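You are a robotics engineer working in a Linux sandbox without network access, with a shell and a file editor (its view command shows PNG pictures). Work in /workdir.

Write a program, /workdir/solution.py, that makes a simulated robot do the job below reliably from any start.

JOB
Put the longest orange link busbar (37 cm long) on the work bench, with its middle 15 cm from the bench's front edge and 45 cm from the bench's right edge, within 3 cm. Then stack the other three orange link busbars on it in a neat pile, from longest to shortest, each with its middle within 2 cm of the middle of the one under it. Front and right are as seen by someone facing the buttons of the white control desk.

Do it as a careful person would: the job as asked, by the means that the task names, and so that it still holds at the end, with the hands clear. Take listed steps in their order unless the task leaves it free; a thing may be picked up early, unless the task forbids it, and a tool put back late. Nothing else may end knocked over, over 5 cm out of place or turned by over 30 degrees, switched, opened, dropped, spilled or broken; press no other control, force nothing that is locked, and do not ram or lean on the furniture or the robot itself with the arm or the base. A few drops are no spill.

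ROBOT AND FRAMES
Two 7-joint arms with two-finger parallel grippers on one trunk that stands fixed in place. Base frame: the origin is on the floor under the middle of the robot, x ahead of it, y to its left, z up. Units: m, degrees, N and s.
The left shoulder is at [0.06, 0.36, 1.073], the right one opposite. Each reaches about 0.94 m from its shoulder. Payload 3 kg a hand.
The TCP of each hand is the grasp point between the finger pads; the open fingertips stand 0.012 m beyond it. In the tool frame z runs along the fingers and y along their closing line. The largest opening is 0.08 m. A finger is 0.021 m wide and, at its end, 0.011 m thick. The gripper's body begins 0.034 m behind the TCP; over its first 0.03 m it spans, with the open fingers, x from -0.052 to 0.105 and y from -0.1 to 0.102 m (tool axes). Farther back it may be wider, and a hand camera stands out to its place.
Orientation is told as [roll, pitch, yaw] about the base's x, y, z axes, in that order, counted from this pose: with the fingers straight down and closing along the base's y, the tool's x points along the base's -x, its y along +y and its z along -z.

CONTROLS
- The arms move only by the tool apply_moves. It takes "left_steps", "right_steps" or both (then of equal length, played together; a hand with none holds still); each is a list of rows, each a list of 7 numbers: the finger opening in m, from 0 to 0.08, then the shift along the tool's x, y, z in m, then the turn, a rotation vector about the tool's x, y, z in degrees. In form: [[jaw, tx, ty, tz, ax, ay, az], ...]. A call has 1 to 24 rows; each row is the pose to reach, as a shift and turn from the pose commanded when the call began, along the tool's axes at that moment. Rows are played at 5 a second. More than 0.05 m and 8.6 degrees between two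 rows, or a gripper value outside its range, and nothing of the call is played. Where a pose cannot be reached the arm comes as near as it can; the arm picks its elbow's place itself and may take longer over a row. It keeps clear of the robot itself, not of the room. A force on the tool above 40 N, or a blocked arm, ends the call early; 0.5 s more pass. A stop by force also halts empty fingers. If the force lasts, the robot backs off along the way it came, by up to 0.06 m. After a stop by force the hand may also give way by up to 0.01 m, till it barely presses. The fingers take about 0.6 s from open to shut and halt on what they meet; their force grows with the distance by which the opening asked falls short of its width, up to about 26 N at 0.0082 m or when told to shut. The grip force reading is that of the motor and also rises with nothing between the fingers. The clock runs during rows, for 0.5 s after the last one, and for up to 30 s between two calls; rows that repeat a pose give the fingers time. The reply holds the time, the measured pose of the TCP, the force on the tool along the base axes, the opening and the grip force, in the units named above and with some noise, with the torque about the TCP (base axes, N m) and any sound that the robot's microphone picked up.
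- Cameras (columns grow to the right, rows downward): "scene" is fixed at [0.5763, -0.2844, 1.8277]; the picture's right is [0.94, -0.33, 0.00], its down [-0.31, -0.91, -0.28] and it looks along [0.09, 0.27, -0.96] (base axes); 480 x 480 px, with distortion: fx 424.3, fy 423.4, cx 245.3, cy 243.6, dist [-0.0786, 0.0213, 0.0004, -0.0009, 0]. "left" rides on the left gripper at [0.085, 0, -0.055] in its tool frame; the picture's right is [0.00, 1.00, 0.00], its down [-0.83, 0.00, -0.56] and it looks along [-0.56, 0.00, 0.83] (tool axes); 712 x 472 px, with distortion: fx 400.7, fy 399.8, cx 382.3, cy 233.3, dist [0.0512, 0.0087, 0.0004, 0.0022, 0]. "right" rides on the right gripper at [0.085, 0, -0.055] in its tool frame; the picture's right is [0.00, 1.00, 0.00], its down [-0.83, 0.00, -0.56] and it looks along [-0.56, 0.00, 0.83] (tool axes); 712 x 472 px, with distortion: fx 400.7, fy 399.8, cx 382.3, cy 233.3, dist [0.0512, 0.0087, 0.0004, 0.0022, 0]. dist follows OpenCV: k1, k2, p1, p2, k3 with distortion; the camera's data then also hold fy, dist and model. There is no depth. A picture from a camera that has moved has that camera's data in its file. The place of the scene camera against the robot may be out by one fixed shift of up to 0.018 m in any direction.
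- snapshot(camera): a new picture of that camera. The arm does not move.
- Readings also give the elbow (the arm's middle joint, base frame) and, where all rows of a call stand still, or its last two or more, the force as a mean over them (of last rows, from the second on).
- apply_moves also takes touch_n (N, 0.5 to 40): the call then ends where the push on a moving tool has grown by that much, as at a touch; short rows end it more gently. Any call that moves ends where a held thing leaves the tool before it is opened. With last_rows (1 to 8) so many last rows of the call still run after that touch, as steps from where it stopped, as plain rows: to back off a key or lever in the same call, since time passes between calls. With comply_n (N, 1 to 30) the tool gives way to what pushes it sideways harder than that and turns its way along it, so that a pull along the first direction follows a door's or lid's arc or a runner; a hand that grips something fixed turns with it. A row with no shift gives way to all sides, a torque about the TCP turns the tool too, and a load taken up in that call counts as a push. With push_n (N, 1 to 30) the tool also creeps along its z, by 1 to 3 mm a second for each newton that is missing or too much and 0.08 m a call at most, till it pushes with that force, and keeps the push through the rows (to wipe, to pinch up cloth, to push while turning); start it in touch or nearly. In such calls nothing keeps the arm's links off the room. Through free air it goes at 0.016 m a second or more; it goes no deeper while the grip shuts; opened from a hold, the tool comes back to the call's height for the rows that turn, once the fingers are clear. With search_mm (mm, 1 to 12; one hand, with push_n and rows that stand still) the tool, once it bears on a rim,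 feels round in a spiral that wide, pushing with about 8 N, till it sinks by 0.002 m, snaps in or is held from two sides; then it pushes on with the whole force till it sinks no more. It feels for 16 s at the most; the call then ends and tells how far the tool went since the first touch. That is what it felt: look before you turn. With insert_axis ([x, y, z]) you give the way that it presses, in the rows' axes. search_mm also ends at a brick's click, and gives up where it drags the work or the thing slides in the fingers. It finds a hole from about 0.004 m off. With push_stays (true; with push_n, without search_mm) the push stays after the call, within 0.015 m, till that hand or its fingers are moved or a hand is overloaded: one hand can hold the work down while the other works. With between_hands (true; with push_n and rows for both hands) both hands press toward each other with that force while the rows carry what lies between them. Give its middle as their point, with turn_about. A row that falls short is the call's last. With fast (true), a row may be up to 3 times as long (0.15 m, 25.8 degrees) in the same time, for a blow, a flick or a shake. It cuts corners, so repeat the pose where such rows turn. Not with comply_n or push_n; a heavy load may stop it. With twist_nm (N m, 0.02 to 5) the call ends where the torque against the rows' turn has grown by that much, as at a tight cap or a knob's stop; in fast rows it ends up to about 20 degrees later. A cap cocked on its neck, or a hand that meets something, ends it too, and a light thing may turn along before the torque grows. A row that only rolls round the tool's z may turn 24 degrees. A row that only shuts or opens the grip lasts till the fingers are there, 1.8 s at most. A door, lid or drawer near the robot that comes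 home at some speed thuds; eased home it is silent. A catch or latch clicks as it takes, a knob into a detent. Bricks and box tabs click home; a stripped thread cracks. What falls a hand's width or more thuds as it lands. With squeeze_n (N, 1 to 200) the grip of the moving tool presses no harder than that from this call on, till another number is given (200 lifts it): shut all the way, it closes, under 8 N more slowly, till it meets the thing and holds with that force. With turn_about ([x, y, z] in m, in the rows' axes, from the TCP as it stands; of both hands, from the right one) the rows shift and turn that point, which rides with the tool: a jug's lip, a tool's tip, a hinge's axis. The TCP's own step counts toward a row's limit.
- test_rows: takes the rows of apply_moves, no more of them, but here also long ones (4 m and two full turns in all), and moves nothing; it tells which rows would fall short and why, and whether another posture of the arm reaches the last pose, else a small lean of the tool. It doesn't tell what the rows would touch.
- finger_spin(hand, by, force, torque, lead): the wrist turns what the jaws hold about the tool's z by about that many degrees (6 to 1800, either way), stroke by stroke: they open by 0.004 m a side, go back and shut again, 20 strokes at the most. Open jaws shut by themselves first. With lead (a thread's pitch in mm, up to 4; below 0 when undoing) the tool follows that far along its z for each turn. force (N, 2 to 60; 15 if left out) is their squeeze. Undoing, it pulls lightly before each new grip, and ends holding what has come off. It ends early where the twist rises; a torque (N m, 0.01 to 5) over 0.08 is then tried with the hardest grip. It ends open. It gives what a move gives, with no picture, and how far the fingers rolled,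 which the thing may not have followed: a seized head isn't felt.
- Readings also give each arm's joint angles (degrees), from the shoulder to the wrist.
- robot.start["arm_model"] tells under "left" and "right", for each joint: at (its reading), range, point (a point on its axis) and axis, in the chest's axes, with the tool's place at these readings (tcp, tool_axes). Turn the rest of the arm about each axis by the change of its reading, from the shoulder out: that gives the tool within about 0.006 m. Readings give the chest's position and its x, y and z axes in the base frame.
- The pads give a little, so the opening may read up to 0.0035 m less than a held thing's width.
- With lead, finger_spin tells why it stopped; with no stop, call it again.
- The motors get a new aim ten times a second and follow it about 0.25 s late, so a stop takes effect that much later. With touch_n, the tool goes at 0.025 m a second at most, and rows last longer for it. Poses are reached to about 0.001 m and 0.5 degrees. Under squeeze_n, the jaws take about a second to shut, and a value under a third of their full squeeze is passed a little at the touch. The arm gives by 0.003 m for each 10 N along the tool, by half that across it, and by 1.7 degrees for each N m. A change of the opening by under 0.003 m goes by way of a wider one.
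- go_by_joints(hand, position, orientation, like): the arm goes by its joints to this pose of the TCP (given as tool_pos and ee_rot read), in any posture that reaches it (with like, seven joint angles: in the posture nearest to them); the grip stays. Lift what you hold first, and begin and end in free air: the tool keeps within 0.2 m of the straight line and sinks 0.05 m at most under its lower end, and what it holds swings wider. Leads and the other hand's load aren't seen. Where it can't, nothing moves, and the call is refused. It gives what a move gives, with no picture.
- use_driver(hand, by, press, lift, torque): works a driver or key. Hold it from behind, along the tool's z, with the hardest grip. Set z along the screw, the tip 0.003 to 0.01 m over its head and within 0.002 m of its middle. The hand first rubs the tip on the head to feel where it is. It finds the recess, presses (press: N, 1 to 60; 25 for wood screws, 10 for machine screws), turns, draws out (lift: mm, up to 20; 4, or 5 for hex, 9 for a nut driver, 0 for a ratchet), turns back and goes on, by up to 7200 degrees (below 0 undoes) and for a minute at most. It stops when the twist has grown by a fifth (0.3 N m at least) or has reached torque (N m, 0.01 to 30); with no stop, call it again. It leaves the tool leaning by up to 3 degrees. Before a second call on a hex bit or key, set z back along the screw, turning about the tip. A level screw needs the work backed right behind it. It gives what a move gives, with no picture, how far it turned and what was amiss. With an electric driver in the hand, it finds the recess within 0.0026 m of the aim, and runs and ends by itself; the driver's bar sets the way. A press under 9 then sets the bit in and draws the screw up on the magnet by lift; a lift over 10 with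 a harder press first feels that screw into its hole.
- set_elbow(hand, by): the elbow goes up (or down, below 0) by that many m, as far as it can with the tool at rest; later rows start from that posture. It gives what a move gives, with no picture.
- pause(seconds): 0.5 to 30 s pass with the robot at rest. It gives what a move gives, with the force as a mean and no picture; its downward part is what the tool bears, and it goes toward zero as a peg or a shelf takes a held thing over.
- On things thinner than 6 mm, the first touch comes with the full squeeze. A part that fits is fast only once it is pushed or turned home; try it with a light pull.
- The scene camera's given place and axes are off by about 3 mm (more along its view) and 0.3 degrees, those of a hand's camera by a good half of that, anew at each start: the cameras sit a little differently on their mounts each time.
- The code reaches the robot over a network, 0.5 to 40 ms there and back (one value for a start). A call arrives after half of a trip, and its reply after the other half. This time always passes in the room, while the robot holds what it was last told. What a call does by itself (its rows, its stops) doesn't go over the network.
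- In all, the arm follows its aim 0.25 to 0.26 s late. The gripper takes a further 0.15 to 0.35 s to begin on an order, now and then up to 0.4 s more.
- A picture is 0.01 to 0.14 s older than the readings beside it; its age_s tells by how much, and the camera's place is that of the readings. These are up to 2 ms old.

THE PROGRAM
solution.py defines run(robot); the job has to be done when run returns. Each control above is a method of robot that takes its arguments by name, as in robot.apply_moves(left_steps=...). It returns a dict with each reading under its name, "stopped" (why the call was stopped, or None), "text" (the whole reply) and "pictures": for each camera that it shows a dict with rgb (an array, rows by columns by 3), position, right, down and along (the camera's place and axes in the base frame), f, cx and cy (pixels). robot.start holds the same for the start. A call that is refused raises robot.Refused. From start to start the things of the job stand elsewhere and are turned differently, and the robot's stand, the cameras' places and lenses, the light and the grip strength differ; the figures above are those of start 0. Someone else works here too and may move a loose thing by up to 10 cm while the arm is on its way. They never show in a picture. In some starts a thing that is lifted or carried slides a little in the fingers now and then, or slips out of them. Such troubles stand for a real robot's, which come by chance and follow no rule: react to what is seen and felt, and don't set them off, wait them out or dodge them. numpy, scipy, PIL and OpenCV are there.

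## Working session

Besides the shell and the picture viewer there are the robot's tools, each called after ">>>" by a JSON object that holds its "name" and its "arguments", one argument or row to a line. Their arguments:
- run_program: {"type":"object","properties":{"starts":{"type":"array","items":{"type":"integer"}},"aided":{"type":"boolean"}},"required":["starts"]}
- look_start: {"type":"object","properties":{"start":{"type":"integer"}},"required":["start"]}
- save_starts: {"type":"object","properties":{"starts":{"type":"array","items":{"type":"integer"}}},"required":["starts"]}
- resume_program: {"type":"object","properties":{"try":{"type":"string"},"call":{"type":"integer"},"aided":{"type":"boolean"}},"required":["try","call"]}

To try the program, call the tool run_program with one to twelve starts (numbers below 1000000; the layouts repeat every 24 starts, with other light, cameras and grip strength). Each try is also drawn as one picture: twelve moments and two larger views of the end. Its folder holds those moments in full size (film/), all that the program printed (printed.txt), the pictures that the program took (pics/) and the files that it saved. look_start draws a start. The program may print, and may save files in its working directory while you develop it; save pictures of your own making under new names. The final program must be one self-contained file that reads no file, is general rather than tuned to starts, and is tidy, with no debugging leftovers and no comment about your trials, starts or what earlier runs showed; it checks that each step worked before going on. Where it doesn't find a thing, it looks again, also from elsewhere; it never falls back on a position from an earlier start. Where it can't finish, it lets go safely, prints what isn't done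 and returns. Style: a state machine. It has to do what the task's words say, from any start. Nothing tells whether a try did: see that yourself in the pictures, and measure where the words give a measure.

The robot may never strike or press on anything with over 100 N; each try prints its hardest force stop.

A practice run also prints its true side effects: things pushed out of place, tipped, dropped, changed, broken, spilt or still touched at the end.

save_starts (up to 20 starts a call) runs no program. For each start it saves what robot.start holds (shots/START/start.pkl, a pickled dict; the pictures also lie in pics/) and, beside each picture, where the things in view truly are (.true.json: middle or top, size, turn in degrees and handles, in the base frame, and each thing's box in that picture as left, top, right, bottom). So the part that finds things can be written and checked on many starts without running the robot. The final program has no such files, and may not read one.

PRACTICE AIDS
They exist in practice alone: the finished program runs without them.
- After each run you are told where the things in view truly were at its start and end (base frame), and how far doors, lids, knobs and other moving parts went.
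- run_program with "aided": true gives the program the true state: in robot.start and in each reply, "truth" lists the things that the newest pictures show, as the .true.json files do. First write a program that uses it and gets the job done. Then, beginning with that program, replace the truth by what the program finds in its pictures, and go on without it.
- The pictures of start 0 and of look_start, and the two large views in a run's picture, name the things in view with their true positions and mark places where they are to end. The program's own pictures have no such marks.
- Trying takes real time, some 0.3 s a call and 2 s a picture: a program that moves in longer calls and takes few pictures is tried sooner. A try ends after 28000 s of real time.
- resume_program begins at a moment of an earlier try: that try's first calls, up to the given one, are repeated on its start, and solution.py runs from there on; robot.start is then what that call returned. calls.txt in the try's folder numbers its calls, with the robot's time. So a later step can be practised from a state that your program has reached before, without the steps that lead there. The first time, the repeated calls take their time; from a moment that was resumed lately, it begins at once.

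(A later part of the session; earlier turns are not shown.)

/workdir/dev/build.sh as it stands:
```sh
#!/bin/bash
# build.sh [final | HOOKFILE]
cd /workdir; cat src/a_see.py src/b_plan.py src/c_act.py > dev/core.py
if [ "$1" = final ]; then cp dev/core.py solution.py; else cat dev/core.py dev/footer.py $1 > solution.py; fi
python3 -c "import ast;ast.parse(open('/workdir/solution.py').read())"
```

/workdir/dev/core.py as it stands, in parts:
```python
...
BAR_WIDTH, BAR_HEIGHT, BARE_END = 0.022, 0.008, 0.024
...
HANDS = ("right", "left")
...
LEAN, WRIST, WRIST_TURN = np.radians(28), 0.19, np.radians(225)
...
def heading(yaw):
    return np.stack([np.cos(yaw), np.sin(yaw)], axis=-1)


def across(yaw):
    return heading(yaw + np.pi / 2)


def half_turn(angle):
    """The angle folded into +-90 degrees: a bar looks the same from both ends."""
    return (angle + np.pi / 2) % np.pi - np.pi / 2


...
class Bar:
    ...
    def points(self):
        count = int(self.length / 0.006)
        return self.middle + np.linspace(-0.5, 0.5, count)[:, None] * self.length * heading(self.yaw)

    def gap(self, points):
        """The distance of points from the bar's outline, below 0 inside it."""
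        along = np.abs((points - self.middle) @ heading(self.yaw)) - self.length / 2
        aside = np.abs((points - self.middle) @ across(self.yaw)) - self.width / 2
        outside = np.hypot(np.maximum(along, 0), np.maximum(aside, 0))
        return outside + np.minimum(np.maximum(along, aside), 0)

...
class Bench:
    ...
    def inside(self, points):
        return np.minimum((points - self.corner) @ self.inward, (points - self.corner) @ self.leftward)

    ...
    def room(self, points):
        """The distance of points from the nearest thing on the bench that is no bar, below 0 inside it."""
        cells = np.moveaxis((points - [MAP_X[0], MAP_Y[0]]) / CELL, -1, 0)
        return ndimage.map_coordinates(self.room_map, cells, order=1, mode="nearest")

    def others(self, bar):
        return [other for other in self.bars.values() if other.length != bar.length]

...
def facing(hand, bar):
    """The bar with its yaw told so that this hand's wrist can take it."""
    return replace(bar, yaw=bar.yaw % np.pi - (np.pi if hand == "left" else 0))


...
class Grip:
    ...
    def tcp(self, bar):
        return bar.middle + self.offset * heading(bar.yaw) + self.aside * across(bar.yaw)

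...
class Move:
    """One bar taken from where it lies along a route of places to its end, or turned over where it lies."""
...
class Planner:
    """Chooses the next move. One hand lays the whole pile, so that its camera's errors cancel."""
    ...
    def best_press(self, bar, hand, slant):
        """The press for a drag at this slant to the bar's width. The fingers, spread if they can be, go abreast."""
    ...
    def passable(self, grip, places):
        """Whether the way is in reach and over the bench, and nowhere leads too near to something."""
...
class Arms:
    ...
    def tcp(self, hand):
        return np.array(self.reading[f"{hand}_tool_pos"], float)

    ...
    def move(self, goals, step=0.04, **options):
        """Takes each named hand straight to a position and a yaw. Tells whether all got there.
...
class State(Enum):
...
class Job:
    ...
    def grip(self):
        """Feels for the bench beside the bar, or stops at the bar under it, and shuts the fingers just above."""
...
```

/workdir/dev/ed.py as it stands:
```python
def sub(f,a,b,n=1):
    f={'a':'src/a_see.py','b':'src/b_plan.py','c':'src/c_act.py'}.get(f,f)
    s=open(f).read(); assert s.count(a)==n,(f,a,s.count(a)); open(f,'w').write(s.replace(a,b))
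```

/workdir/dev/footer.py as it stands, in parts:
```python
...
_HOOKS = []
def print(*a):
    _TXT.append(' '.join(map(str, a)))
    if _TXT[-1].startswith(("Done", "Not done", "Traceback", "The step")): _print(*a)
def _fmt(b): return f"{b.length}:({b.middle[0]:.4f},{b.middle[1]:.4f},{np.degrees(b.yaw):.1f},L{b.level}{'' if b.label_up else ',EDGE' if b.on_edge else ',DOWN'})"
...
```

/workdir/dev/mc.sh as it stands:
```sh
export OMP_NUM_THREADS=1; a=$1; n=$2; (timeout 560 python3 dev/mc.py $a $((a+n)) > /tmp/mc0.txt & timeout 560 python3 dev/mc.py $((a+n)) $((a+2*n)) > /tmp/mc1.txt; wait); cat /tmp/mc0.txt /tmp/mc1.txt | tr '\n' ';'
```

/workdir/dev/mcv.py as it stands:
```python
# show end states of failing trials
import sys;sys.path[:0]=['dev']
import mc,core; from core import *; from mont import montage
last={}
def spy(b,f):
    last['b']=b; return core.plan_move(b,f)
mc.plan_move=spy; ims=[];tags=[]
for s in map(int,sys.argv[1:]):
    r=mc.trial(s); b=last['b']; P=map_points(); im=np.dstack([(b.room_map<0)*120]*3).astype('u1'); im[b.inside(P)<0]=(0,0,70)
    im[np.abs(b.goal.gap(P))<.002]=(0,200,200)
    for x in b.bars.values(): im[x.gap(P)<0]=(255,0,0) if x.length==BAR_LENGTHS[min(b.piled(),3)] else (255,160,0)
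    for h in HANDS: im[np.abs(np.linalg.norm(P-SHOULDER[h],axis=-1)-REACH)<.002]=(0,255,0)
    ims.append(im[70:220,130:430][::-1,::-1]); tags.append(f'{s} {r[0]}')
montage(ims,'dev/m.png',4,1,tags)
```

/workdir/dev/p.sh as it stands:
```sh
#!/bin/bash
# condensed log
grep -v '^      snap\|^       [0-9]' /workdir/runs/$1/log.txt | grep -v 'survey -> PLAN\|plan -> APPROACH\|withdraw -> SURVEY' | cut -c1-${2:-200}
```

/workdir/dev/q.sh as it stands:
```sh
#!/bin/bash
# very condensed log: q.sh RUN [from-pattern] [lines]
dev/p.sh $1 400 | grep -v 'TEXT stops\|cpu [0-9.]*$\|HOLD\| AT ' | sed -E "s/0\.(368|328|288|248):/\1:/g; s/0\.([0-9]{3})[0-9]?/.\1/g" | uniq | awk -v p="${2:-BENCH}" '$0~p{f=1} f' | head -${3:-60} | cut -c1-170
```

>>> {"name": "run_program", "arguments": {
  "starts": [0,23,7],
  "aided": true
}}

```text
start 0: the program ran to its end; ended at 369 s after 191 calls; force stops 0; side effects: none; picture: runs/019_start0/film.png
truly, at the start (base frame, m): link busbar middle [0.655, -0.248, 0.864], turned -90.0 degrees; bench front strip top [0.745, 0.59, 0.86], turned -90.0 degrees; link busbar middle [0.837, -0.149, 0.864], turned -47.0 degrees; link busbar middle [0.68, 0.2, 0.864], turned -90.0 degrees; link busbar middle [0.792, 0.216, 0.864], turned 90.0 degrees; main switch middle [0.915, 0.266, 0.927], turned to 90.0 degrees (shut 0.0, open 90.0); mode switch middle [0.915, 0.331, 0.927], turned to 0.0 degrees (shut 0.0, open 90.0); vacuum switch middle [0.915, 0.396, 0.927], turned to 0.0 degrees (shut 0.0, open 90.0); swing across button middle [0.915, 0.455, 0.923], slid to -0.0 (shut 0.0, open 0.004); lower button middle [0.915, 0.51, 0.923], slid to -0.0 (shut 0.0, open 0.004); knurled nut middle [0.96, 0.075, 0.901],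 turned -90.0 degrees; reset button middle [0.997, 0.4, 0.923], slid to -0.0 (shut 0.0, open 0.004)
truly, at the end (base frame, m): link busbar middle [0.759, -0.162, 0.864], turned -90.0 degrees; bench front strip top [0.745, 0.59, 0.86], turned -90.0 degrees; link busbar middle [0.759, -0.162, 0.872], turned -90.0 degrees; link busbar middle [0.759, -0.161, 0.88], turned -90.0 degrees; link busbar middle [0.76, -0.161, 0.888], turned 90.0 degrees
truly, parts that move: main switch turns from 0 (shut) to 90 (open) degrees: 90 at the start, 90 to 90 on the way, 90 at the end; mode switch turns from 0 (shut) to 90 (open) degrees: 0 at the start, 0 to 0 on the way, 0 at the end; vacuum switch turns from 0 (shut) to 90 (open) degrees: 0 at the start, 0 to 0 on the way, 0 at the end; swing across button slides from 0 (shut) to 4 (open) mm: -0 at the start, -0 to -0 on the way, -0 at the end; lower button slides from 0 (shut) to 4 (open) mm: -0 at the start, -0 to -0 on the way, -0 at the end; reset button slides from 0 (shut) to 4 (open) mm: -0 at the start, -0 to -0 on the way, -0 at the end; scanner button slides from 0 (shut) to 3 (open) mm: -0 at the start, -0 to -0 on the way, -0 at the end; degreaser bottle trigger turns from 0 (shut) to 20 (open) degrees: -0 at the start, -0 to -0 on the way, -0 at the end
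Done: the four busbars are piled at the spot, from longest to shortest.

start 23: the program ran to its end; ended at 246 s after 133 calls; force stops 0; side effects: none; picture: runs/019_start23/film.png
truly, at the start (base frame, m): link busbar middle [0.612, -0.321, 0.864], turned -90.0 degrees; bench front strip top [0.695, 0.54, 0.86], turned -90.0 degrees; link busbar middle [0.79, -0.25, 0.864], turned -90.0 degrees; link busbar middle [0.63, 0.15, 0.864], turned -90.0 degrees; link busbar middle [0.756, 0.2, 0.864], turned 86.0 degrees; main switch middle [0.865, 0.216, 0.927], turned to 90.0 degrees (shut 0.0, open 90.0); mode switch middle [0.865, 0.281, 0.927], turned to 0.0 degrees (shut 0.0, open 90.0); vacuum switch middle [0.865, 0.346, 0.927], turned to 0.0 degrees (shut 0.0, open 90.0); swing across button middle [0.865, 0.405, 0.923], slid to -0.0 (shut 0.0, open 0.004); knurled nut middle [0.91, 0.025, 0.901], turned -90.0 degrees; lower button middle [0.865, 0.46, 0.923], slid to -0.0 (shut 0.0, open 0.004); reset button middle [0.947, 0.35, 0.923], slid to -0.0 (shut 0.0, open 0.004); emergency stop button middle [0.988, 0.221, 0.944], slid to 0.0 (shut 0.0, open 0.008)
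truly, at the end (base frame, m): link busbar middle [0.707, -0.219, 0.864], turned -90.0 degrees; bench front strip top [0.695, 0.54, 0.86], turned -90.0 degrees; link busbar middle [0.708, -0.219, 0.872], turned -90.0 degrees; link busbar middle [0.708, -0.219, 0.88], turned -89.0 degrees; link busbar middle [0.709, -0.219, 0.888], turned 91.0 degrees
truly, parts that move: main switch turns from 0 (shut) to 90 (open) degrees: 90 at the start, 90 to 90 on the way, 90 at the end; mode switch turns from 0 (shut) to 90 (open) degrees: 0 at the start, 0 to 0 on the way, 0 at the end; vacuum switch turns from 0 (shut) to 90 (open) degrees: 0 at the start, 0 to 0 on the way, 0 at the end; swing across button slides from 0 (shut) to 4 (open) mm: -0 at the start, -0 to -0 on the way, -0 at the end; lower button slides from 0 (shut) to 4 (open) mm: -0 at the start, -0 to -0 on the way, -0 at the end; reset button slides from 0 (shut) to 4 (open) mm: -0 at the start, -0 to -0 on the way, -0 at the end; emergency stop button slides from 0 (shut) to 8 (open) mm: 0 at the start, 0 to 0 on the way, 0 at the end; degreaser bottle trigger turns from 0 (shut) to 20 (open) degrees: -0 at the start, -0 to -0 on the way, -0 at the end
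Done: the four busbars are piled at the spot, from longest to shortest.

start 7: the program ran to its end; ended at 411 s after 220 calls; force stops 0; side effects: none; picture: runs/019_start7/film.png
truly, at the start (base frame, m): link busbar middle [0.65, -0.2, 0.864], turned -90.0 degrees; bench front strip top [0.745, 0.59, 0.86], turned -90.0 degrees; link busbar middle [0.86, -0.163, 0.864], turned 155.0 degrees; link busbar middle [0.68, 0.2, 0.864], turned -90.0 degrees; link busbar middle [0.78, 0.2, 0.864], turned -90.0 degrees; main switch middle [0.915, 0.266, 0.927], turned to 90.0 degrees (shut 0.0, open 90.0); mode switch middle [0.915, 0.331, 0.927], turned to 0.0 degrees (shut 0.0, open 90.0); vacuum switch middle [0.915, 0.396, 0.927], turned to 0.0 degrees (shut 0.0, open 90.0); swing across button middle [0.915, 0.455, 0.923], slid to -0.0 (shut 0.0, open 0.004); lower button middle [0.915, 0.51, 0.923], slid to -0.0 (shut 0.0, open 0.004)
truly, at the end (base frame, m): link busbar middle [0.757, -0.168, 0.864], turned -89.0 degrees; bench front strip top [0.745, 0.59, 0.86], turned -90.0 degrees; link busbar middle [0.756, -0.168, 0.872], turned 90.0 degrees; link busbar middle [0.755, -0.168, 0.88], turned -90.0 degrees; link busbar middle [0.756, -0.166, 0.888], turned -90.0 degrees
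truly, parts that move: main switch turns from 0 (shut) to 90 (open) degrees: 90 at the start, 90 to 90 on the way, 90 at the end; mode switch turns from 0 (shut) to 90 (open) degrees: 0 at the start, 0 to 0 on the way, 0 at the end; vacuum switch turns from 0 (shut) to 90 (open) degrees: 0 at the start, 0 to 0 on the way, 0 at the end; swing across button slides from 0 (shut) to 4 (open) mm: -0 at the start, -0 to -0 on the way, -0 at the end; lower button slides from 0 (shut) to 4 (open) mm: -0 at the start, -0 to -0 on the way, -0 at the end; scanner button slides from 0 (shut) to 3 (open) mm: -0 at the start, -0 to -0 on the way, -0 at the end; degreaser bottle trigger turns from 0 (shut) to 20 (open) degrees: -0 at the start, -0 to -0 on the way, -0 at the end; emergency stop button slides from 0 (shut) to 8 (open) mm: 0 at the start, 0 to 0 on the way, 0 at the end
Done: the four busbars are piled at the spot, from longest to shortest.
```

```bash
cd /workdir; for r in 0 23 7; do dev/q.sh 019_start$r BENCH 100 | grep -v BARS | cut -c1-150; grep -A8 "approach -> DRAG" runs/019_start$r/log.txt | grep "^       [0-9]" | cut -c1-150; done
```

```text
   BENCH 0.86 [ .609 -0.61  ] 368:(.758,-.159,90.2,L0)
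   MOVE right 0.05 0.04   328:(.838,-.147,132.8,L0) -> 328:(.751,-.130,132.8,L0) 328:(.818,-.219,90.2,L0) => 328:(.818,-.219,90.2,L0)
INJECT shove right 0.0 58 328:(.838,-.147,132.8,L0) 328:(.902,-.134,132.8,L0)
   TRUTH moved .328 ([.837, -.149, .864], -47.0, 0) -> ([.879, -.139, .864], -47.0, 0) snap 7
   MOVE right 0.13 .004 DRAG-120  328:(.879,-.139,133.3,L0) -> 328:(.811,-.155,133.3,L0) => 328:(.811,-.155,133.3,L0)
   TRUTH moved .328 ([.879, -.139, .864], -47.0, 0) -> ([0.82, -.146, .864], -40.0, 0) snap 10
   MOVE right 0.02 0.04   328:(.821,-.145,139.6,L0) -> 328:(.768,-.094,139.6,L0) 328:(.818,-.179,90.2,L0) => 328:(.818,-.179,90.2,L0)
   MOVE right 0.0 0.04   368:(.655,-.246,89.7,L0) -> 368:(.758,-.159,90.2,L0) => 368:(.758,-.159,90.2,L0)
   MOVE right 0.0 0.04   328:(.818,-.179,89.9,L0) -> 328:(.818,-.159,89.9,L1) => 328:(.758,-.159,89.9,L1)
   MOVE left 0.0 0.04   288:(.679,.200,-90.1,L0) -> 288:(.677,.060,-89.8,L0) => 288:(.677,.060,-89.8,L0)
   MOVE right 0.0 0.04   288:(.679,.060,90.5,L0) -> 288:(.699,-.159,90.1,L2) => 288:(.759,-.158,90.1,L2)
   TRUTH moved .288 ([.679, .062, .864], -90.0, 0) -> ([.681, 0.01, .864], -90.0, 0) snap 42
No grip: the bar is not where it was seen before.
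   MOVE right 0.0 0.04   288:(.681,.013,90.3,L0) -> 288:(.699,-.159,90.1,L2) => 288:(.759,-.158,90.1,L2)
   MOVE left 0.0 0.06 DRAG90  248:(.791,.216,-90.4,L0) -> 248:(.771,.216,-90.4,L0) => 248:(.771,.216,-90.4,L0)
   TRUTH moved .248 ([.792, .216, .864], 90.0, 0) -> ([.772, .214, .864], 90.0, 0) snap 54
   MOVE left 0.05 0.04   248:(.771,.214,-90.1,L0) -> 248:(.687,.060,-89.8,L0) => 248:(.687,.060,-89.8,L0)
   MOVE right 0.0 0.04   248:(.688,.060,90.1,L0) -> 248:(.699,-.158,90.2,L3) => 248:(.759,-.158,90.2,L3)
Done: the four busbars are piled at the spot, from longest to shortest.
       36.5 right 5 [0.8369, -0.1473, 0.9149] [-0.3, 28.0, -168.7] F [-0.3, 0.5, -0.7] M [0.01, 0.0, 0.01] w 0.0042 0.0 
       41.3 right 23 [0.8376, -0.147, 0.8835] [0.0, 27.8, -168.9] F [-0.4, 1.3, 0.3] M [0.04, 0.0, 0.05] w 0.0042 0.1 stopped in row 21 (right hand): 
       42.2 right 2 [0.8396, -0.1472, 0.8835] [0.0, 28.0, -168.9] F [-1.5, 0.1, 7.1] M [-0.02, 0.05, 0.02] w 0.0042 0.0 
       46.3 right 18 [0.9018, -0.1343, 0.8827] [0.3, 28.1, -168.8] F [-1.1, -0.5, 3.0] M [-0.03, 0.0, -0.02] w 0.0043 0.1 
       48.2 right 7 [0.902, -0.1354, 0.9897] [0.1, 28.0, -168.5] F [-0.3, 0.5, -0.4] M [0.0, 0.03, -0.01] w 0.0042 0.1 
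       64.7 right 5 [0.7829, -0.0537, 0.9124] [0.0, 0.3, 13.0] F [-0.4, 0.2, 0.5] M [0.0, -0.01, -0.03] w 0.0044 0.2 
       69.5 right 23 [0.7819, -0.0521, 0.8799] [0.1, -0.2, 13.3] F [0.2, -0.6, -0.4] M [-0.03, 0.01, 0.03] w 0.0044 0.2 stopped in row 21 (right hand)
       70.4 right 2 [0.7819, -0.0522, 0.8799] [0.2, -0.4, 13.3] F [-1.8, 0.9, 5.0] M [-0.01, 0.02, -0.01] w 0.0044 0.1 
       74.8 right 19 [0.7138, -0.0692, 0.88] [0.0, 0.2, 13.4] F [1.0, -0.3, 6.7] M [0.02, -0.05, 0.0] w 0.0044 0.0 
       76.7 right 7 [0.7143, -0.0694, 0.9867] [0.0, 0.3, 13.3] F [-0.3, 0.5, -0.1] M [0.01, 0.01, -0.05] w 0.0044 0.1 
       268.3 left 5 [0.792, 0.2169, 0.9129] [-0.2, -0.1, -0.6] F [0.3, -0.8, -0.6] M [0.05, 0.01, -0.02] w 0.0601 0.0 
       273.1 left 23 [0.7918, 0.2177, 0.8799] [0.1, -0.2, -0.3] F [-0.1, 1.6, 0.5] M [0.01, -0.01, 0.04] w 0.0601 0.0 stopped in row 22 (left hand): t
       274.1 left 2 [0.7919, 0.2168, 0.8799] [0.0, 0.0, -0.3] F [-1.7, 1.9, 5.3] M [-0.13, 0.01, -0.03] w 0.0596 0.0 
       276.0 left 7 [0.772, 0.2162, 0.8798] [0.0, 0.0, -0.2] F [2.7, 0.1, 5.0] M [-0.11, 0.03, 0.03] w 0.0604 0.1 
       277.9 left 7 [0.7714, 0.2166, 0.9861] [0.2, 0.3, -0.3] F [0.2, 0.0, -0.1] M [-0.05, -0.01, -0.02] w 0.0604 0.1 
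   BENCH 0.86 [ .559 -.667 ] 368:(.707,-.216,90.2,L0)
   MOVE right 0.0 0.04   368:(.611,-.324,89.9,L0) -> 368:(.707,-.216,90.2,L0) => 368:(.707,-.216,90.2,L0)
   MOVE right 0.02 0.04   328:(.789,-.254,90.3,L0) -> 328:(.767,-.216,90.3,L1) => 328:(.707,-.216,90.3,L1)
   MOVE right 0.0 0.04   288:(.628,.150,89.8,L0) -> 288:(.648,-.217,90.4,L2) => 288:(.708,-.217,90.4,L2)
   MOVE left 0.0 0.06 DRAG90  248:(.753,.200,-94.7,L0) -> 248:(.704,.204,-94.7,L0) => 248:(.704,.204,-94.7,L0)
   TRUTH moved .248 ([.756, 0.2, .864], 86.0, 0) -> ([.705, .204, .864], 84.0, 0) snap 30
   MOVE left 0.05 0.04   248:(.703,.204,-96.3,L0) -> 248:(.636,.123,-89.8,L0) => 248:(.636,.123,-89.8,L0)
INJECT shove left 0.0 -67 248:(.703,.204,83.7,L0) 248:(.778,.227,83.7,L0)
   TRUTH moved .248 ([.705, .204, .864], 84.0, 0) -> ([.741, .213, .864], 82.0, 0) snap 33
   MOVE left 0.09 0.04   248:(.739,.214,-98.6,L0) -> 248:(.636,.123,-89.8,L0) => 248:(.636,.123,-89.8,L0)
   MOVE right 0.0 0.04   248:(.635,.123,90.3,L0) -> 248:(.648,-.217,90.7,L3) => 248:(.708,-.216,90.7,L3)
Done: the four busbars are piled at the spot, from longest to shortest.
       131.1 left 5 [0.7535, 0.2006, 0.9115] [0.1, -0.2, -5.0] F [0.5, 0.5, 0.1] M [0.0, -0.01, 0.03] w 0.0602 0.2 
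       135.7 left 23 [0.7541, 0.2002, 0.8799] [-0.1, -0.2, -4.6] F [-0.5, -0.3, 1.1] M [0.01, 0.0, 0.0] w 0.0602 0.1 stopped in row 21 (left hand): th
       136.7 left 2 [0.7541, 0.2002, 0.8798] [0.0, 0.0, -4.6] F [2.1, 0.0, 6.6] M [0.14, -0.02, 0.02] w 0.0602 0.1 
       140.0 left 14 [0.7048, 0.2045, 0.8798] [0.0, 0.0, -4.6] F [0.8, -0.1, 6.3] M [0.14, -0.01, 0.02] w 0.0602 0.1 
       141.9 left 7 [0.7027, 0.2059, 0.9864] [-0.2, 0.2, -4.6] F [-0.2, -0.4, 1.0] M [0.01, 0.01, 0.03] w 0.0602 0.0 
       156.8 left 5 [0.7026, 0.204, 0.9152] [0.1, 28.1, -163.1] F [-0.1, -0.2, 0.1] M [0.02, 0.01, -0.01] w 0.0038 0.0 
       161.3 left 23 [0.7035, 0.2051, 0.8837] [0.1, 28.1, -163.1] F [-0.1, -0.1, 0.4] M [0.03, -0.02, 0.0] w 0.0038 0.0 stopped in row 20 (left hand):
       162.2 left 2 [0.7048, 0.2049, 0.8833] [0.0, 27.7, -163.7] F [-0.8, -0.1, 4.2] M [-0.02, 0.03, 0.0] w 0.0039 0.7 
       166.9 left 21 [0.7803, 0.2292, 0.8756] [0.1, 28.1, -163.1] F [0.6, 0.1, 0.5] M [0.02, -0.03, 0.01] w 0.004 0.1 
       168.9 left 7 [0.7817, 0.2288, 0.9895] [0.1, 28.1, -162.7] F [1.1, -0.7, -0.3] M [0.01, -0.03, -0.02] w 0.004 0.0 
   BENCH 0.86 [ .608 -.615] 368:(.756,-.164,90.3,L0)
   MOVE right 0.05 0.04   328:(.858,-.163,154.8,L0) -> 328:(.749,-.066,154.8,L0) 328:(.816,-.204,90.3,L0) => 328:(.816,-.204,90.3,L0)
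   MOVE right 0.0 0.04   368:(.650,-.200,90.0,L0) -> 368:(.756,-.164,90.3,L0) => 368:(.756,-.164,90.3,L0)
The bar slipped out of the fingers.
   TRUTH moved .368 ([0.65, -0.2, .877], -90.0, 0) -> ([.669, -.194, .864], -90.0, 0) snap 16
   MOVE right 0.0 0.04   368:(.668,-.195,89.8,L0) -> 368:(.756,-.164,90.3,L0) => 368:(.756,-.164,90.3,L0)
   MOVE right 0.0 0.04   328:(.817,-.203,90.6,L0) -> 328:(.817,-.164,90.5,L1) => 328:(.757,-.165,90.5,L1)
   MOVE left 0.0 0.04   288:(.677,.198,-89.8,L0) -> 288:(.674,.074,-89.7,L0) => 288:(.674,.074,-89.7,L0)
The bar slipped out of the fingers.
   TRUTH moved .288 ([.679, 0.2, .878], -90.0, 0) -> ([.678, .173, .864], -90.0, 0) snap 36
   MOVE left 0.0 0.04   288:(.676,.172,-89.7,L0) -> 288:(.674,.074,-89.7,L0) => 288:(.674,.074,-89.7,L0)
   MOVE right 0.0 0.04   288:(.674,.073,90.3,L0) -> 288:(.696,-.164,90.2,L2) => 288:(.756,-.164,90.2,L2)
   MOVE left 0.04 0.04   248:(.776,.198,-89.7,L0) -> 248:(.685,.054,-89.7,L0) => 248:(.685,.054,-89.7,L0)
INJECT shove left 0.0 -85 248:(.776,.198,90.3,L0) 248:(.830,.204,90.3,L0)
   TRUTH moved .248 ([0.78, 0.2, .864], -90.0, 0) -> ([.823, .203, .864], -85.0, 0) snap 54
   MOVE left 0.02 0.06 DRAG90  248:(.818,.202,-84.4,L0) -> 248:(.778,.198,-84.4,L0) => 248:(.778,.198,-84.4,L0)
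   TRUTH moved .248 ([.823, .203, .864], -85.0, 0) -> ([.782, .198, .864], -85.0, 0) snap 57
   MOVE left 0.05 0.04   248:(.778,.197,-84.5,L0) -> 248:(.685,.054,-89.7,L0) => 248:(.685,.054,-89.7,L0)
   MOVE right 0.0 0.04   248:(.685,.055,90.1,L0) -> 248:(.695,-.163,90.1,L3) => 248:(.755,-.163,90.1,L3)
The bar slipped out of the fingers.
   TRUTH moved .248 ([.685, .052, .877], -90.0, 0) -> ([0.69, -.051, .864], -90.0, 0) snap 69
   MOVE right 0.0 0.04   248:(.689,-.050,90.0,L0) -> 248:(.695,-.163,90.1,L3) => 248:(.755,-.163,90.1,L3)
Done: the four busbars are piled at the spot, from longest to shortest.
       266.7 left 5 [0.7765, 0.1985, 0.9142] [0.3, 28.2, -174.1] F [0.2, -0.2, 0.1] M [-0.01, 0.0, -0.02] w 0.0045 0.0 
       271.5 left 23 [0.7765, 0.1989, 0.8836] [-0.2, 27.8, -174.7] F [0.3, -0.5, 0.2] M [-0.01, -0.03, 0.0] w 0.0046 0.3 stopped in row 21 (left hand)
       272.4 left 2 [0.7784, 0.1985, 0.8834] [-0.1, 27.9, -174.2] F [-2.0, 1.1, 5.6] M [0.0, 0.05, 0.02] w 0.0044 0.1 
       276.0 left 15 [0.8297, 0.204, 0.8834] [-0.1, 28.2, -174.2] F [0.7, -0.6, 2.1] M [0.02, 0.02, 0.02] w 0.0043 0.1 
       277.9 left 7 [0.8296, 0.2048, 0.9885] [0.4, 28.2, -174.4] F [0.2, -0.6, -0.3] M [-0.01, 0.01, -0.01] w 0.0043 0.0 
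       293.2 left 5 [0.8221, 0.1827, 0.9118] [-0.2, -0.1, 5.7] F [-0.6, 0.3, 0.0] M [-0.02, -0.01, 0.01] w 0.0599 0.0 
       297.8 left 23 [0.8214, 0.1826, 0.88] [0.1, 0.2, 5.7] F [0.2, 0.1, 0.8] M [-0.04, -0.02, -0.02] w 0.0599 0.0 stopped in row 20 (left hand): the 
       298.7 left 2 [0.8215, 0.1821, 0.8798] [0.0, -0.1, 5.3] F [0.3, 0.6, 5.7] M [-0.01, 0.01, -0.08] w 0.0598 0.0 
       301.6 left 12 [0.7811, 0.1783, 0.88] [0.0, -0.1, 5.4] F [-0.1, 0.5, 5.8] M [0.01, 0.02, -0.01] w 0.0599 0.1 
       303.6 left 7 [0.7804, 0.1787, 0.986] [0.1, 0.0, 5.4] F [0.1, 0.5, 1.0] M [0.02, 0.06, -0.04] w 0.0599 0.1 
```

```bash
cd /workdir; cat > dev/h_shove.py <<'E'

_S = {}
def _shove(job, name, s):
    job.MOST_SURVEYS = 45
    if name == 'plan' and s is State.APPROACH:
        b = job.bench; bar = b.bars[job.move.bar.length]; P = Planner(b, [], 0.0, LEAN)
        rng = _S.setdefault('rng', np.random.default_rng(int(abs(job.arms.robot.start['left_tool_pos'][0]) * 1e4) + 1))
        n = _S.get(bar.length, 0)
        if bar.level or bar.length == 0.368 or n > 3: return
        for _ in range(200):
            d = rng.uniform(.04, .08) * heading(rng.uniform(-1., 1.)) * (1 if n < 2 else -1); x = replace(bar, middle=bar.middle + d)
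            if _ < 100: d = np.linalg.norm(d) * across(bar.yaw) * np.sign(d @ across(bar.yaw)); x = replace(bar, middle=bar.middle + d)
            if _ < 100 and n % 2: continue
            if not (b.inside(x.points()).min() > .02 and b.room(x.points()).min() > .02 and all(o.gap(x.points()).min() > .02 for o in b.others(x))): continue
            slant = round(half_turn(np.arctan2(d[1], d[0]) - bar.yaw - np.pi / 2), 4)
            ok = [(abs(g.offset), g) for g in (P.best_press(bar, h, slant) for h in HANDS) if g and P.passable(g, [facing(g.hand, bar), facing(g.hand, x)])]
            if not ok: continue
            g = min(ok, key=lambda o: o[0])[1]
            job.move = Move(facing(g.hand, bar), g, [facing(g.hand, x)], facing(g.hand, x))
            print('INJECT shove', g.hand, round(g.offset, 2), g.opening, round(np.degrees(g.turn)), _fmt(bar), _fmt(x)); break
        _S[bar.length] = n + 1
_HOOKS.append(_shove)
E
dev/build.sh dev/h_shove.py
```

```text
(no output)
```

>>> {"name": "run_program", "arguments": {
  "starts": [19],
  "aided": true
}}

```text
start 19: the program ran to its end; ended at 618 s after 300 calls; force stops 0; side effects: none; picture: runs/020_start19/film.png
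truly, at the start (base frame, m): link busbar middle [0.645, -0.174, 0.864], turned -90.0 degrees; bench front strip top [0.745, 0.59, 0.86], turned -90.0 degrees; link busbar middle [0.841, -0.139, 0.864], turned -51.0 degrees; link busbar middle [0.68, 0.267, 0.864], turned 78.0 degrees; link busbar middle [0.79, 0.173, 0.864], turned -88.0 degrees; main switch middle [0.915, 0.266, 0.927], turned to 90.0 degrees (shut 0.0, open 90.0); mode switch middle [0.915, 0.331, 0.927], turned to 0.0 degrees (shut 0.0, open 90.0); vacuum switch middle [0.915, 0.396, 0.927], turned to 0.0 degrees (shut 0.0, open 90.0)
truly, at the end (base frame, m): link busbar middle [0.755, -0.165, 0.864], turned -90.0 degrees; bench front strip top [0.745, 0.59, 0.86], turned -90.0 degrees; link busbar middle [0.754, -0.165, 0.872], turned -90.0 degrees; link busbar middle [0.754, -0.164, 0.88], turned 89.0 degrees; link busbar middle [0.754, -0.167, 0.888], turned -91.0 degrees
truly, parts that move: main switch turns from 0 (shut) to 90 (open) degrees: 90 at the start, 90 to 90 on the way, 90 at the end; mode switch turns from 0 (shut) to 90 (open) degrees: 0 at the start, 0 to 0 on the way, 0 at the end; vacuum switch turns from 0 (shut) to 90 (open) degrees: 0 at the start, 0 to 0 on the way, 0 at the end; scanner button slides from 0 (shut) to 3 (open) mm: -0 at the start, -0 to -0 on the way, -0 at the end; teal pack release button turns from 0 (shut) to 8 (open) degrees: -0 at the start, -0 to -0 on the way, -0 at the end; emergency stop button slides from 0 (shut) to 8 (open) mm: 0 at the start, 0 to 0 on the way, 0 at the end; swing across button slides from 0 (shut) to 4 (open) mm: -0 at the start, -0 to -0 on the way, -0 at the end; lower button slides from 0 (shut) to 4 (open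) mm: -0 at the start, -0 to -0 on the way, -0 at the end
Done: the four busbars are piled at the spot, from longest to shortest.
```

```bash
cd /workdir; for r in 19; do grep -v "^      snap" runs/020_start$r/log.txt | awk '/INJECT/{print} /approach -> DRAG/{n=NR} n&&NR>n+3&&NR<n+6&&/^       [0-9]/{print} /TRUTH moved|No grip|SHORT|Done|Not done/{print}' | sed -E "s/0\.([0-9]{3})[0-9]?/.\1/g; s/ M \[.*//" | cut -c1-150; done
```

```text
INJECT shove right 0.0 0.06 90 .328:(.838,-.142,129.4,L0) .328:(.873,-.113,129.4,L0)
       42.9 right 7 [.837, -.140, .883] [0.1, 28.3, -140.6] F [0.1, -0.3, 1.1]
       43.8 right 2 [.839, -.141, .883] [0.1, 27.6, -140.6] F [-1.8, -1.8, 5.9]
   TRUTH moved .328 ([.841, -.139, .864], -51.0, 0) -> ([.864, -.122, .864], -53.0, 0) snap 7
       79.7 right 2 [.862, -.123, .883] [0.0, 28.3, -143.3] F [-0.7, -0.7, 4.2]
       83.0 right 14 [.824, -.149, .883] [0.1, 28.7, -143.8] F [3.8, 1.7, 12.4]
   TRUTH moved .328 ([.864, -.122, .864], -53.0, 0) -> ([.827, -.149, .864], -52.0, 0) snap 10
INJECT shove right 0.0 0.06 90 .328:(.823,-.150,127.7,L0) .328:(.871,-.114,127.7,L0)
       111.7 right 6 [.823, -.150, .883] [0.1, 28.0, -142.5] F [0.0, 0.6, 0.3]
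       112.6 right 2 [.825, -.149, .883] [-0.2, 28.0, -142.3] F [-1.4, -0.2, 4.8]
   TRUTH moved .328 ([.827, -.149, .864], -52.0, 0) -> ([.857, -.125, .864], -40.0, 0) snap 13
INJECT shove left -0.14 .004 -92 .328:(.854,-.126,140.2,L0) .328:(.817,-.168,140.2,L0)
       141.7 left 2 [.747, -.036, .883] [0.3, 27.9, -132.0] F [-0.8, -0.3, 6.8]
       145.4 left 16 [.713, -.076, .883] [0.7, 28.1, -131.7] F [3.7, 1.1, 10.7]
   TRUTH moved .328 ([.857, -.125, .864], -40.0, 0) -> ([.837, -.144, .864], -30.0, 0) snap 16
INJECT shove left 0.0 0.06 -90 .288:(.676,.266,77.9,L0) .288:(.731,.254,77.9,L0)
       273.8 left 2 [.676, .265, .883] [0.0, 28.0, 167.8] F [-0.9, 0.1, 2.9]
       277.3 left 15 [.730, .255, .883] [0.1, 28.0, 167.8] F [-1.1, 0.5, 4.0]
   TRUTH moved .288 ([0.68, .267, .864], 78.0, 0) -> ([.712, 0.26, .864], 87.0, 0) snap 41
INJECT shove left 0.0 .004 -42 .288:(.709,.259,86.7,L0) .288:(.742,.292,86.7,L0)
       300.6 left 2 [.710, .259, .883] [0.2, 27.6, -135.2] F [-1.6, -0.2, 6.2]
       303.7 left 13 [.741, .292, .883] [0.0, 28.2, -135.8] F [-0.8, -0.2, 3.5]
   TRUTH moved .288 ([.712, 0.26, .864], 87.0, 0) -> ([.728, .274, .864], 86.0, 0) snap 44
INJECT shove left 0.0 0.06 -90 .288:(.725,.274,86.3,L0) .288:(.647,.279,86.3,L0)
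       326.3 left 2 [.727, .274, .883] [0.1, 28.1, 176.5] F [-1.6, 1.3, 5.8]
       329.6 left 21 [.683, .276, .883] [0.0, 28.6, 176.3] F [-0.1, 0.3, 0.2]
   TRUTH moved .288 ([.728, .274, .864], 86.0, 0) -> ([.683, .277, .864], 87.0, 0) snap 47
INJECT shove left 0.0 .004 -103 .288:(.680,.276,87.1,L0) .288:(.637,.288,87.1,L0)
       354.9 left 2 [.682, .275, .883] [-0.1, 28.0, 164.1] F [-2.4, -0.1, 5.5]
       357.9 left 13 [.646, .286, .883] [-0.3, 28.6, 164.0] F [0.6, 0.0, 0.9]
   TRUTH moved .288 ([.683, .277, .864], 87.0, 0) -> ([.646, .288, .864], 86.0, 0) snap 50
INJECT shove left 0.0 0.06 -90 .248:(.785,.172,91.9,L0) .248:(.838,.174,91.9,L0)
       452.2 left 2 [.786, .172, .883] [0.0, 28.2, -178.3] F [-2.3, -0.2, 5.5]
       455.5 left 14 [.837, .175, .883] [0.0, 27.5, -178.3] F [0.9, 0.8, 3.2]
   TRUTH moved .248 ([0.79, .173, .864], -88.0, 0) -> ([0.83, .175, .864], -85.0, 0) snap 68
       479.6 left 2 [.821, .172, 0.88] [0.0, 0.0, 5.1] F [1.4, -0.4, 5.3]
       482.5 left 12 [.781, .170, .879] [0.0, 0.0, 5.1] F [2.9, 0.2, 5.3]
   TRUTH moved .248 ([0.83, .175, .864], -85.0, 0) -> ([.789, .172, .864], -87.0, 0) snap 71
INJECT shove left 0.0 0.06 -90 .248:(.786,.172,93.5,L0) .248:(.742,.169,93.5,L0)
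       504.1 left 2 [.788, .172, .883] [0.0, 28.1, -176.4] F [-1.4, -1.4, 5.7]
       507.2 left 13 [.747, .170, .883] [0.0, 28.6, -176.5] F [2.5, 0.2, 13.1]
   TRUTH moved .248 ([.789, .172, .864], -87.0, 0) -> ([0.75, .171, .864], -87.0, 0) snap 74
INJECT shove right 0.0 .004 111 .248:(.748,.170,93.5,L0) .248:(.689,.143,93.5,L0)
       533.2 right 2 [.749, .171, .883] [-0.2, 27.8, -155.6] F [-1.5, -0.9, 5.7]
       537.3 right 18 [.693, .146, .883] [0.0, 28.8, -155.5] F [3.8, 2.0, 12.4]
   TRUTH moved .248 ([0.75, .171, .864], -87.0, 0) -> ([.695, .147, .864], -88.0, 0) snap 77
Done: the four busbars are piled at the spot, from longest to shortest.
```

```bash
cd /workdir; python3 - <<'E'
import sys; sys.path.insert(0,'dev')
from ed import sub
sub('c','force = 3 if arms.tcp(hand)[2] > flush + 2 * BAR_HEIGHT else 6','force = 3 if grip.lean or arms.tcp(hand)[2] > flush + 2 * BAR_HEIGHT else 6')
E
dev/build.sh dev/h_drop.py
```

```text
(no output)
```

>>> {"name": "run_program", "arguments": {
  "starts": [9,3,17,20,23,18],
  "aided": true
}}

```text
start 9: the program ran to its end; ended at 525 s after 291 calls; force stops 0; side effects: none; picture: runs/021_start9/film.png
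truly, at the start (base frame, m): link busbar middle [0.598, -0.221, 0.864], turned -90.0 degrees; link busbar middle [0.787, -0.076, 0.864], turned -86.0 degrees; link busbar middle [0.63, 0.2, 0.864], turned -90.0 degrees; link busbar middle [0.737, 0.216, 0.864], turned 56.0 degrees; main switch middle [0.865, 0.266, 0.927], turned to 90.0 degrees (shut 0.0, open 90.0); mode switch middle [0.865, 0.331, 0.927], turned to 0.0 degrees (shut 0.0, open 90.0); vacuum switch middle [0.865, 0.396, 0.927], turned to 0.0 degrees (shut 0.0, open 90.0); swing across button middle [0.865, 0.455, 0.923], slid to -0.0 (shut 0.0, open 0.004); knurled nut middle [0.91, 0.075, 0.901], turned -90.0 degrees; used cap bin middle [0.915, -0.37, 0.882], turned -90.0 degrees
truly, at the end (base frame, m): link busbar middle [0.707, -0.166, 0.864], turned -90.0 degrees; bench front strip top [0.695, 0.59, 0.86], turned -90.0 degrees; link busbar middle [0.708, -0.166, 0.872], turned 91.0 degrees; link busbar middle [0.708, -0.165, 0.88], turned -89.0 degrees; link busbar middle [0.709, -0.166, 0.888], turned -89.0 degrees
truly, parts that move: main switch turns from 0 (shut) to 90 (open) degrees: 90 at the start, 90 to 90 on the way, 90 at the end; mode switch turns from 0 (shut) to 90 (open) degrees: 0 at the start, 0 to 0 on the way, 0 at the end; vacuum switch turns from 0 (shut) to 90 (open) degrees: 0 at the start, 0 to 0 on the way, 0 at the end; swing across button slides from 0 (shut) to 4 (open) mm: -0 at the start, -0 to -0 on the way, -0 at the end; scanner button slides from 0 (shut) to 3 (open) mm: -0 at the start, -0 to -0 on the way, -0 at the end; emergency stop button slides from 0 (shut) to 8 (open) mm: 0 at the start, 0 to 0 on the way, 0 at the end; degreaser bottle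 trigger turns from 0 (shut) to 20 (open) degrees: -0 at the start, -0 to -0 on the way, -0 at the end; reset button slides from 0 (shut) to 4 (open) mm: -0 at the start, -0 to -0 on the way, -0 at the end
Done: the four busbars are piled at the spot, from longest to shortest.

start 3: the program ran to its end; ended at 493 s after 266 calls; force stops 0; side effects: none; picture: runs/021_start3/film.png
truly, at the start (base frame, m): link busbar middle [0.589, -0.175, 0.864], turned -90.0 degrees; link busbar middle [0.75, -0.104, 0.864], turned 86.0 degrees; link busbar middle [0.63, 0.2, 0.864], turned -90.0 degrees; link busbar middle [0.692, 0.207, 0.864], turned -98.0 degrees; main switch middle [0.865, 0.266, 0.927], turned to 90.0 degrees (shut 0.0, open 90.0); mode switch middle [0.865, 0.331, 0.927], turned to 0.0 degrees (shut 0.0, open 90.0); knurled nut middle [0.91, 0.075, 0.901], turned -90.0 degrees; vacuum switch middle [0.865, 0.396, 0.927], turned to 0.0 degrees (shut 0.0, open 90.0)
truly, at the end (base frame, m): link busbar middle [0.705, -0.163, 0.864], turned -90.0 degrees; bench front strip top [0.695, 0.59, 0.86], turned -90.0 degrees; link busbar middle [0.706, -0.165, 0.872], turned 89.0 degrees; link busbar middle [0.705, -0.163, 0.88], turned -90.0 degrees; link busbar middle [0.706, -0.164, 0.888], turned 89.0 degrees
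truly, parts that move: main switch turns from 0 (shut) to 90 (open) degrees: 90 at the start, 90 to 90 on the way, 90 at the end; mode switch turns from 0 (shut) to 90 (open) degrees: 0 at the start, 0 to 0 on the way, 0 at the end; vacuum switch turns from 0 (shut) to 90 (open) degrees: 0 at the start, 0 to 0 on the way, 0 at the end; scanner button slides from 0 (shut) to 3 (open) mm: -0 at the start, -0 to -0 on the way, -0 at the end; degreaser bottle trigger turns from 0 (shut) to 20 (open) degrees: -0 at the start, -0 to -0 on the way, -0 at the end; swing across button slides from 0 (shut) to 4 (open) mm: -0 at the start, -0 to -0 on the way, -0 at the end; emergency stop button slides from 0 (shut) to 8 (open) mm: 0 at the start, 0 to 0 on the way, 0 at the end; reset button slides from 0 (shut) to 4 (open) mm: -0 at the start, -0 to -0 on the way, -0 at the end
Done: the four busbars are piled at the spot, from longest to shortest.

start 17: the program ran to its end; ended at 511 s after 292 calls; force stops 0; side effects: none; picture: runs/021_start17/film.png
truly, at the start (base frame, m): link busbar middle [0.594, -0.341, 0.864], turned -90.0 degrees; link busbar middle [0.801, -0.289, 0.864], turned 90.0 degrees; link busbar middle [0.63, 0.15, 0.864], turned -90.0 degrees; link busbar middle [0.73, 0.15, 0.864], turned -90.0 degrees; main switch middle [0.865, 0.216, 0.927], turned to 90.0 degrees (shut 0.0, open 90.0); used cap bin middle [0.915, -0.42, 0.882], turned -90.0 degrees; degreaser bottle trigger middle [0.915, -0.607, 1.04], turned to -0.0 degrees (shut 0.0, open 20.0); used port cap middle [0.935, -0.382, 0.875], turned -90.0 degrees; mode switch middle [0.865, 0.281, 0.927], turned to 0.0 degrees (shut 0.0, open 90.0); degreaser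 bottle middle [0.93, -0.58, 0.972], turned 60.0 degrees
truly, at the end (base frame, m): link busbar middle [0.707, -0.214, 0.864], turned -90.0 degrees; bench front strip top [0.695, 0.54, 0.86], turned -90.0 degrees; link busbar middle [0.709, -0.213, 0.872], turned 90.0 degrees; link busbar middle [0.71, -0.214, 0.88], turned -90.0 degrees; link busbar middle [0.709, -0.214, 0.888], turned 91.0 degrees
truly, parts that move: main switch turns from 0 (shut) to 90 (open) degrees: 90 at the start, 90 to 90 on the way, 90 at the end; degreaser bottle trigger turns from 0 (shut) to 20 (open) degrees: -0 at the start, -0 to -0 on the way, -0 at the end; mode switch turns from 0 (shut) to 90 (open) degrees: 0 at the start, 0 to 0 on the way, 0 at the end; scanner button slides from 0 (shut) to 3 (open) mm: -0 at the start, -0 to -0 on the way, -0 at the end; vacuum switch turns from 0 (shut) to 90 (open) degrees: 0 at the start, 0 to 0 on the way, 0 at the end; swing across button slides from 0 (shut) to 4 (open) mm: -0 at the start, -0 to -0 on the way, -0 at the end; emergency stop button slides from 0 (shut) to 8 (open) mm: 0 at the start, 0 to 0 on the way, 0 at the end; reset button slides from 0 (shut) to 4 (open) mm: -0 at the start, -0 to -0 on the way, -0 at the end
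Done: the four busbars are piled at the spot, from longest to shortest.

start 20: the program ran to its end; ended at 452 s after 256 calls; force stops 0; side effects: none; picture: runs/021_start20/film.png
truly, at the start (base frame, m): link busbar middle [0.638, -0.126, 0.864], turned -90.0 degrees; bench front strip top [0.745, 0.59, 0.86], turned -90.0 degrees; link busbar middle [0.815, -0.278, 0.864], turned -94.0 degrees; link busbar middle [0.68, 0.2, 0.864], turned -90.0 degrees; link busbar middle [0.78, 0.2, 0.864], turned -90.0 degrees; main switch middle [0.915, 0.266, 0.927], turned to 90.0 degrees (shut 0.0, open 90.0); mode switch middle [0.915, 0.331, 0.927], turned to 0.0 degrees (shut 0.0, open 90.0); knurled nut middle [0.96, 0.075, 0.901], turned -90.0 degrees; vacuum switch middle [0.915, 0.396, 0.927], turned to 0.0 degrees (shut 0.0, open 90.0)
truly, at the end (base frame, m): link busbar middle [0.76, -0.158, 0.864], turned -90.0 degrees; bench front strip top [0.745, 0.59, 0.86], turned -90.0 degrees; link busbar middle [0.761, -0.161, 0.872], turned -90.0 degrees; link busbar middle [0.762, -0.16, 0.88], turned -89.0 degrees; link busbar middle [0.762, -0.161, 0.888], turned 91.0 degrees
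truly, parts that move: main switch turns from 0 (shut) to 90 (open) degrees: 90 at the start, 90 to 90 on the way, 90 at the end; mode switch turns from 0 (shut) to 90 (open) degrees: 0 at the start, 0 to 0 on the way, 0 at the end; vacuum switch turns from 0 (shut) to 90 (open) degrees: 0 at the start, 0 to 0 on the way, 0 at the end; scanner button slides from 0 (shut) to 3 (open) mm: -0 at the start, -0 to -0 on the way, -0 at the end; degreaser bottle trigger turns from 0 (shut) to 20 (open) degrees: -0 at the start, -0 to -0 on the way, -0 at the end; swing across button slides from 0 (shut) to 4 (open) mm: -0 at the start, -0 to -0 on the way, -0 at the end; emergency stop button slides from 0 (shut) to 8 (open) mm: 0 at the start, 0 to 0 on the way, 0 at the end; reset button slides from 0 (shut) to 4 (open) mm: -0 at the start, -0 to -0 on the way, -0 at the end
Done: the four busbars are piled at the spot, from longest to shortest.

start 23: the program ran to its end; ended at 435 s after 239 calls; force stops 0; side effects: none; picture: runs/021_start23/film.png
truly, at the start (base frame, m): link busbar middle [0.612, -0.321, 0.864], turned -90.0 degrees; bench front strip top [0.695, 0.54, 0.86], turned -90.0 degrees; link busbar middle [0.79, -0.25, 0.864], turned -90.0 degrees; link busbar middle [0.63, 0.15, 0.864], turned -90.0 degrees; link busbar middle [0.756, 0.2, 0.864], turned 86.0 degrees; main switch middle [0.865, 0.216, 0.927], turned to 90.0 degrees (shut 0.0, open 90.0); mode switch middle [0.865, 0.281, 0.927], turned to 0.0 degrees (shut 0.0, open 90.0); vacuum switch middle [0.865, 0.346, 0.927], turned to 0.0 degrees (shut 0.0, open 90.0); swing across button middle [0.865, 0.405, 0.923], slid to -0.0 (shut 0.0, open 0.004);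 knurled nut middle [0.91, 0.025, 0.901], turned -90.0 degrees; lower button middle [0.865, 0.46, 0.923], slid to -0.0 (shut 0.0, open 0.004); reset button middle [0.947, 0.35, 0.923], slid to -0.0 (shut 0.0, open 0.004); emergency stop button middle [0.988, 0.221, 0.944], slid to 0.0 (shut 0.0, open 0.008)
truly, at the end (base frame, m): link busbar middle [0.707, -0.22, 0.864], turned -90.0 degrees; bench front strip top [0.695, 0.54, 0.86], turned -90.0 degrees; link busbar middle [0.708, -0.22, 0.872], turned -89.0 degrees; link busbar middle [0.707, -0.219, 0.88], turned 91.0 degrees; link busbar middle [0.707, -0.218, 0.888], turned 91.0 degrees
truly, parts that move: main switch turns from 0 (shut) to 90 (open) degrees: 90 at the start, 90 to 90 on the way, 90 at the end; mode switch turns from 0 (shut) to 90 (open) degrees: 0 at the start, 0 to 0 on the way, 0 at the end; vacuum switch turns from 0 (shut) to 90 (open) degrees: 0 at the start, 0 to 0 on the way, 0 at the end; swing across button slides from 0 (shut) to 4 (open) mm: -0 at the start, -0 to -0 on the way, -0 at the end; lower button slides from 0 (shut) to 4 (open) mm: -0 at the start, -0 to -0 on the way, -0 at the end; reset button slides from 0 (shut) to 4 (open) mm: -0 at the start, -0 to -0 on the way, -0 at the end; emergency stop button slides from 0 (shut) to 8 (open) mm: 0 at the start, 0 to 0 on the way, 0 at the end; degreaser bottle trigger turns from 0 (shut) to 20 (open) degrees: -0 at the start, -0 to -0 on the way, -0 at the end
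Done: the four busbars are piled at the spot, from longest to shortest.

start 18: the program ran to its end; ended at 441 s after 245 calls; force stops 0; side effects: none; picture: runs/021_start18/film.png
truly, at the start (base frame, m): link busbar middle [0.532, -0.363, 0.864], turned -90.0 degrees; bench front strip top [0.645, 0.54, 0.86], turned -90.0 degrees; link busbar middle [0.705, -0.344, 0.864], turned -85.0 degrees; link busbar middle [0.58, 0.15, 0.864], turned -90.0 degrees; link busbar middle [0.68, 0.15, 0.864], turned -90.0 degrees; main switch middle [0.815, 0.216, 0.927], turned to 90.0 degrees (shut 0.0, open 90.0); mode switch middle [0.815, 0.281, 0.927], turned to 0.0 degrees (shut 0.0, open 90.0); vacuum switch middle [0.815, 0.346, 0.927], turned to 0.0 degrees (shut 0.0, open 90.0); degreaser bottle trigger middle [0.865, -0.607, 1.04], turned to -0.0 degrees (shut 0.0, open 20.0); used cap bin middle [0.865, -0.42, 0.882], turned -90.0 degrees; knurled nut middle [0.86, 0.025, 0.901], turned -90.0 degrees; used port cap middle [0.885, -0.382, 0.875], turned -90.0 degrees; degreaser bottle middle [0.88, -0.58, 0.972], turned 60.0 degrees; swing across button middle [0.815, 0.405, 0.923], slid to -0.0 (shut 0.0, open 0.004); used port cap middle [0.911, -0.416, 0.875], turned -90.0 degrees; emergency stop button middle [0.938, 0.221, 0.944], slid to 0.0 (shut 0.0, open 0.008)
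truly, at the end (base frame, m): link busbar middle [0.659, -0.21, 0.864], turned -90.0 degrees; bench front strip top [0.645, 0.54, 0.86], turned -90.0 degrees; link busbar middle [0.659, -0.21, 0.872], turned -90.0 degrees; link busbar middle [0.66, -0.211, 0.88], turned -90.0 degrees; link busbar middle [0.66, -0.21, 0.888], turned 90.0 degrees
truly, parts that move: main switch turns from 0 (shut) to 90 (open) degrees: 90 at the start, 90 to 90 on the way, 90 at the end; mode switch turns from 0 (shut) to 90 (open) degrees: 0 at the start, 0 to 0 on the way, 0 at the end; vacuum switch turns from 0 (shut) to 90 (open) degrees: 0 at the start, 0 to 0 on the way, 0 at the end; degreaser bottle trigger turns from 0 (shut) to 20 (open) degrees: -0 at the start, -0 to -0 on the way, -0 at the end; swing across button slides from 0 (shut) to 4 (open) mm: -0 at the start, -0 to -0 on the way, -0 at the end; emergency stop button slides from 0 (shut) to 8 (open) mm: 0 at the start, 0 to 0 on the way, 0 at the end; scanner button slides from 0 (shut) to 3 (open) mm: -0 at the start, -0 to -0 on the way, -0 at the end; reset button slides from 0 (shut) to 4 (open) mm: -0 at the start, -0 to -0 on the way, -0 at the end
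Done: the four busbars are piled at the spot, from longest to shortest.
```

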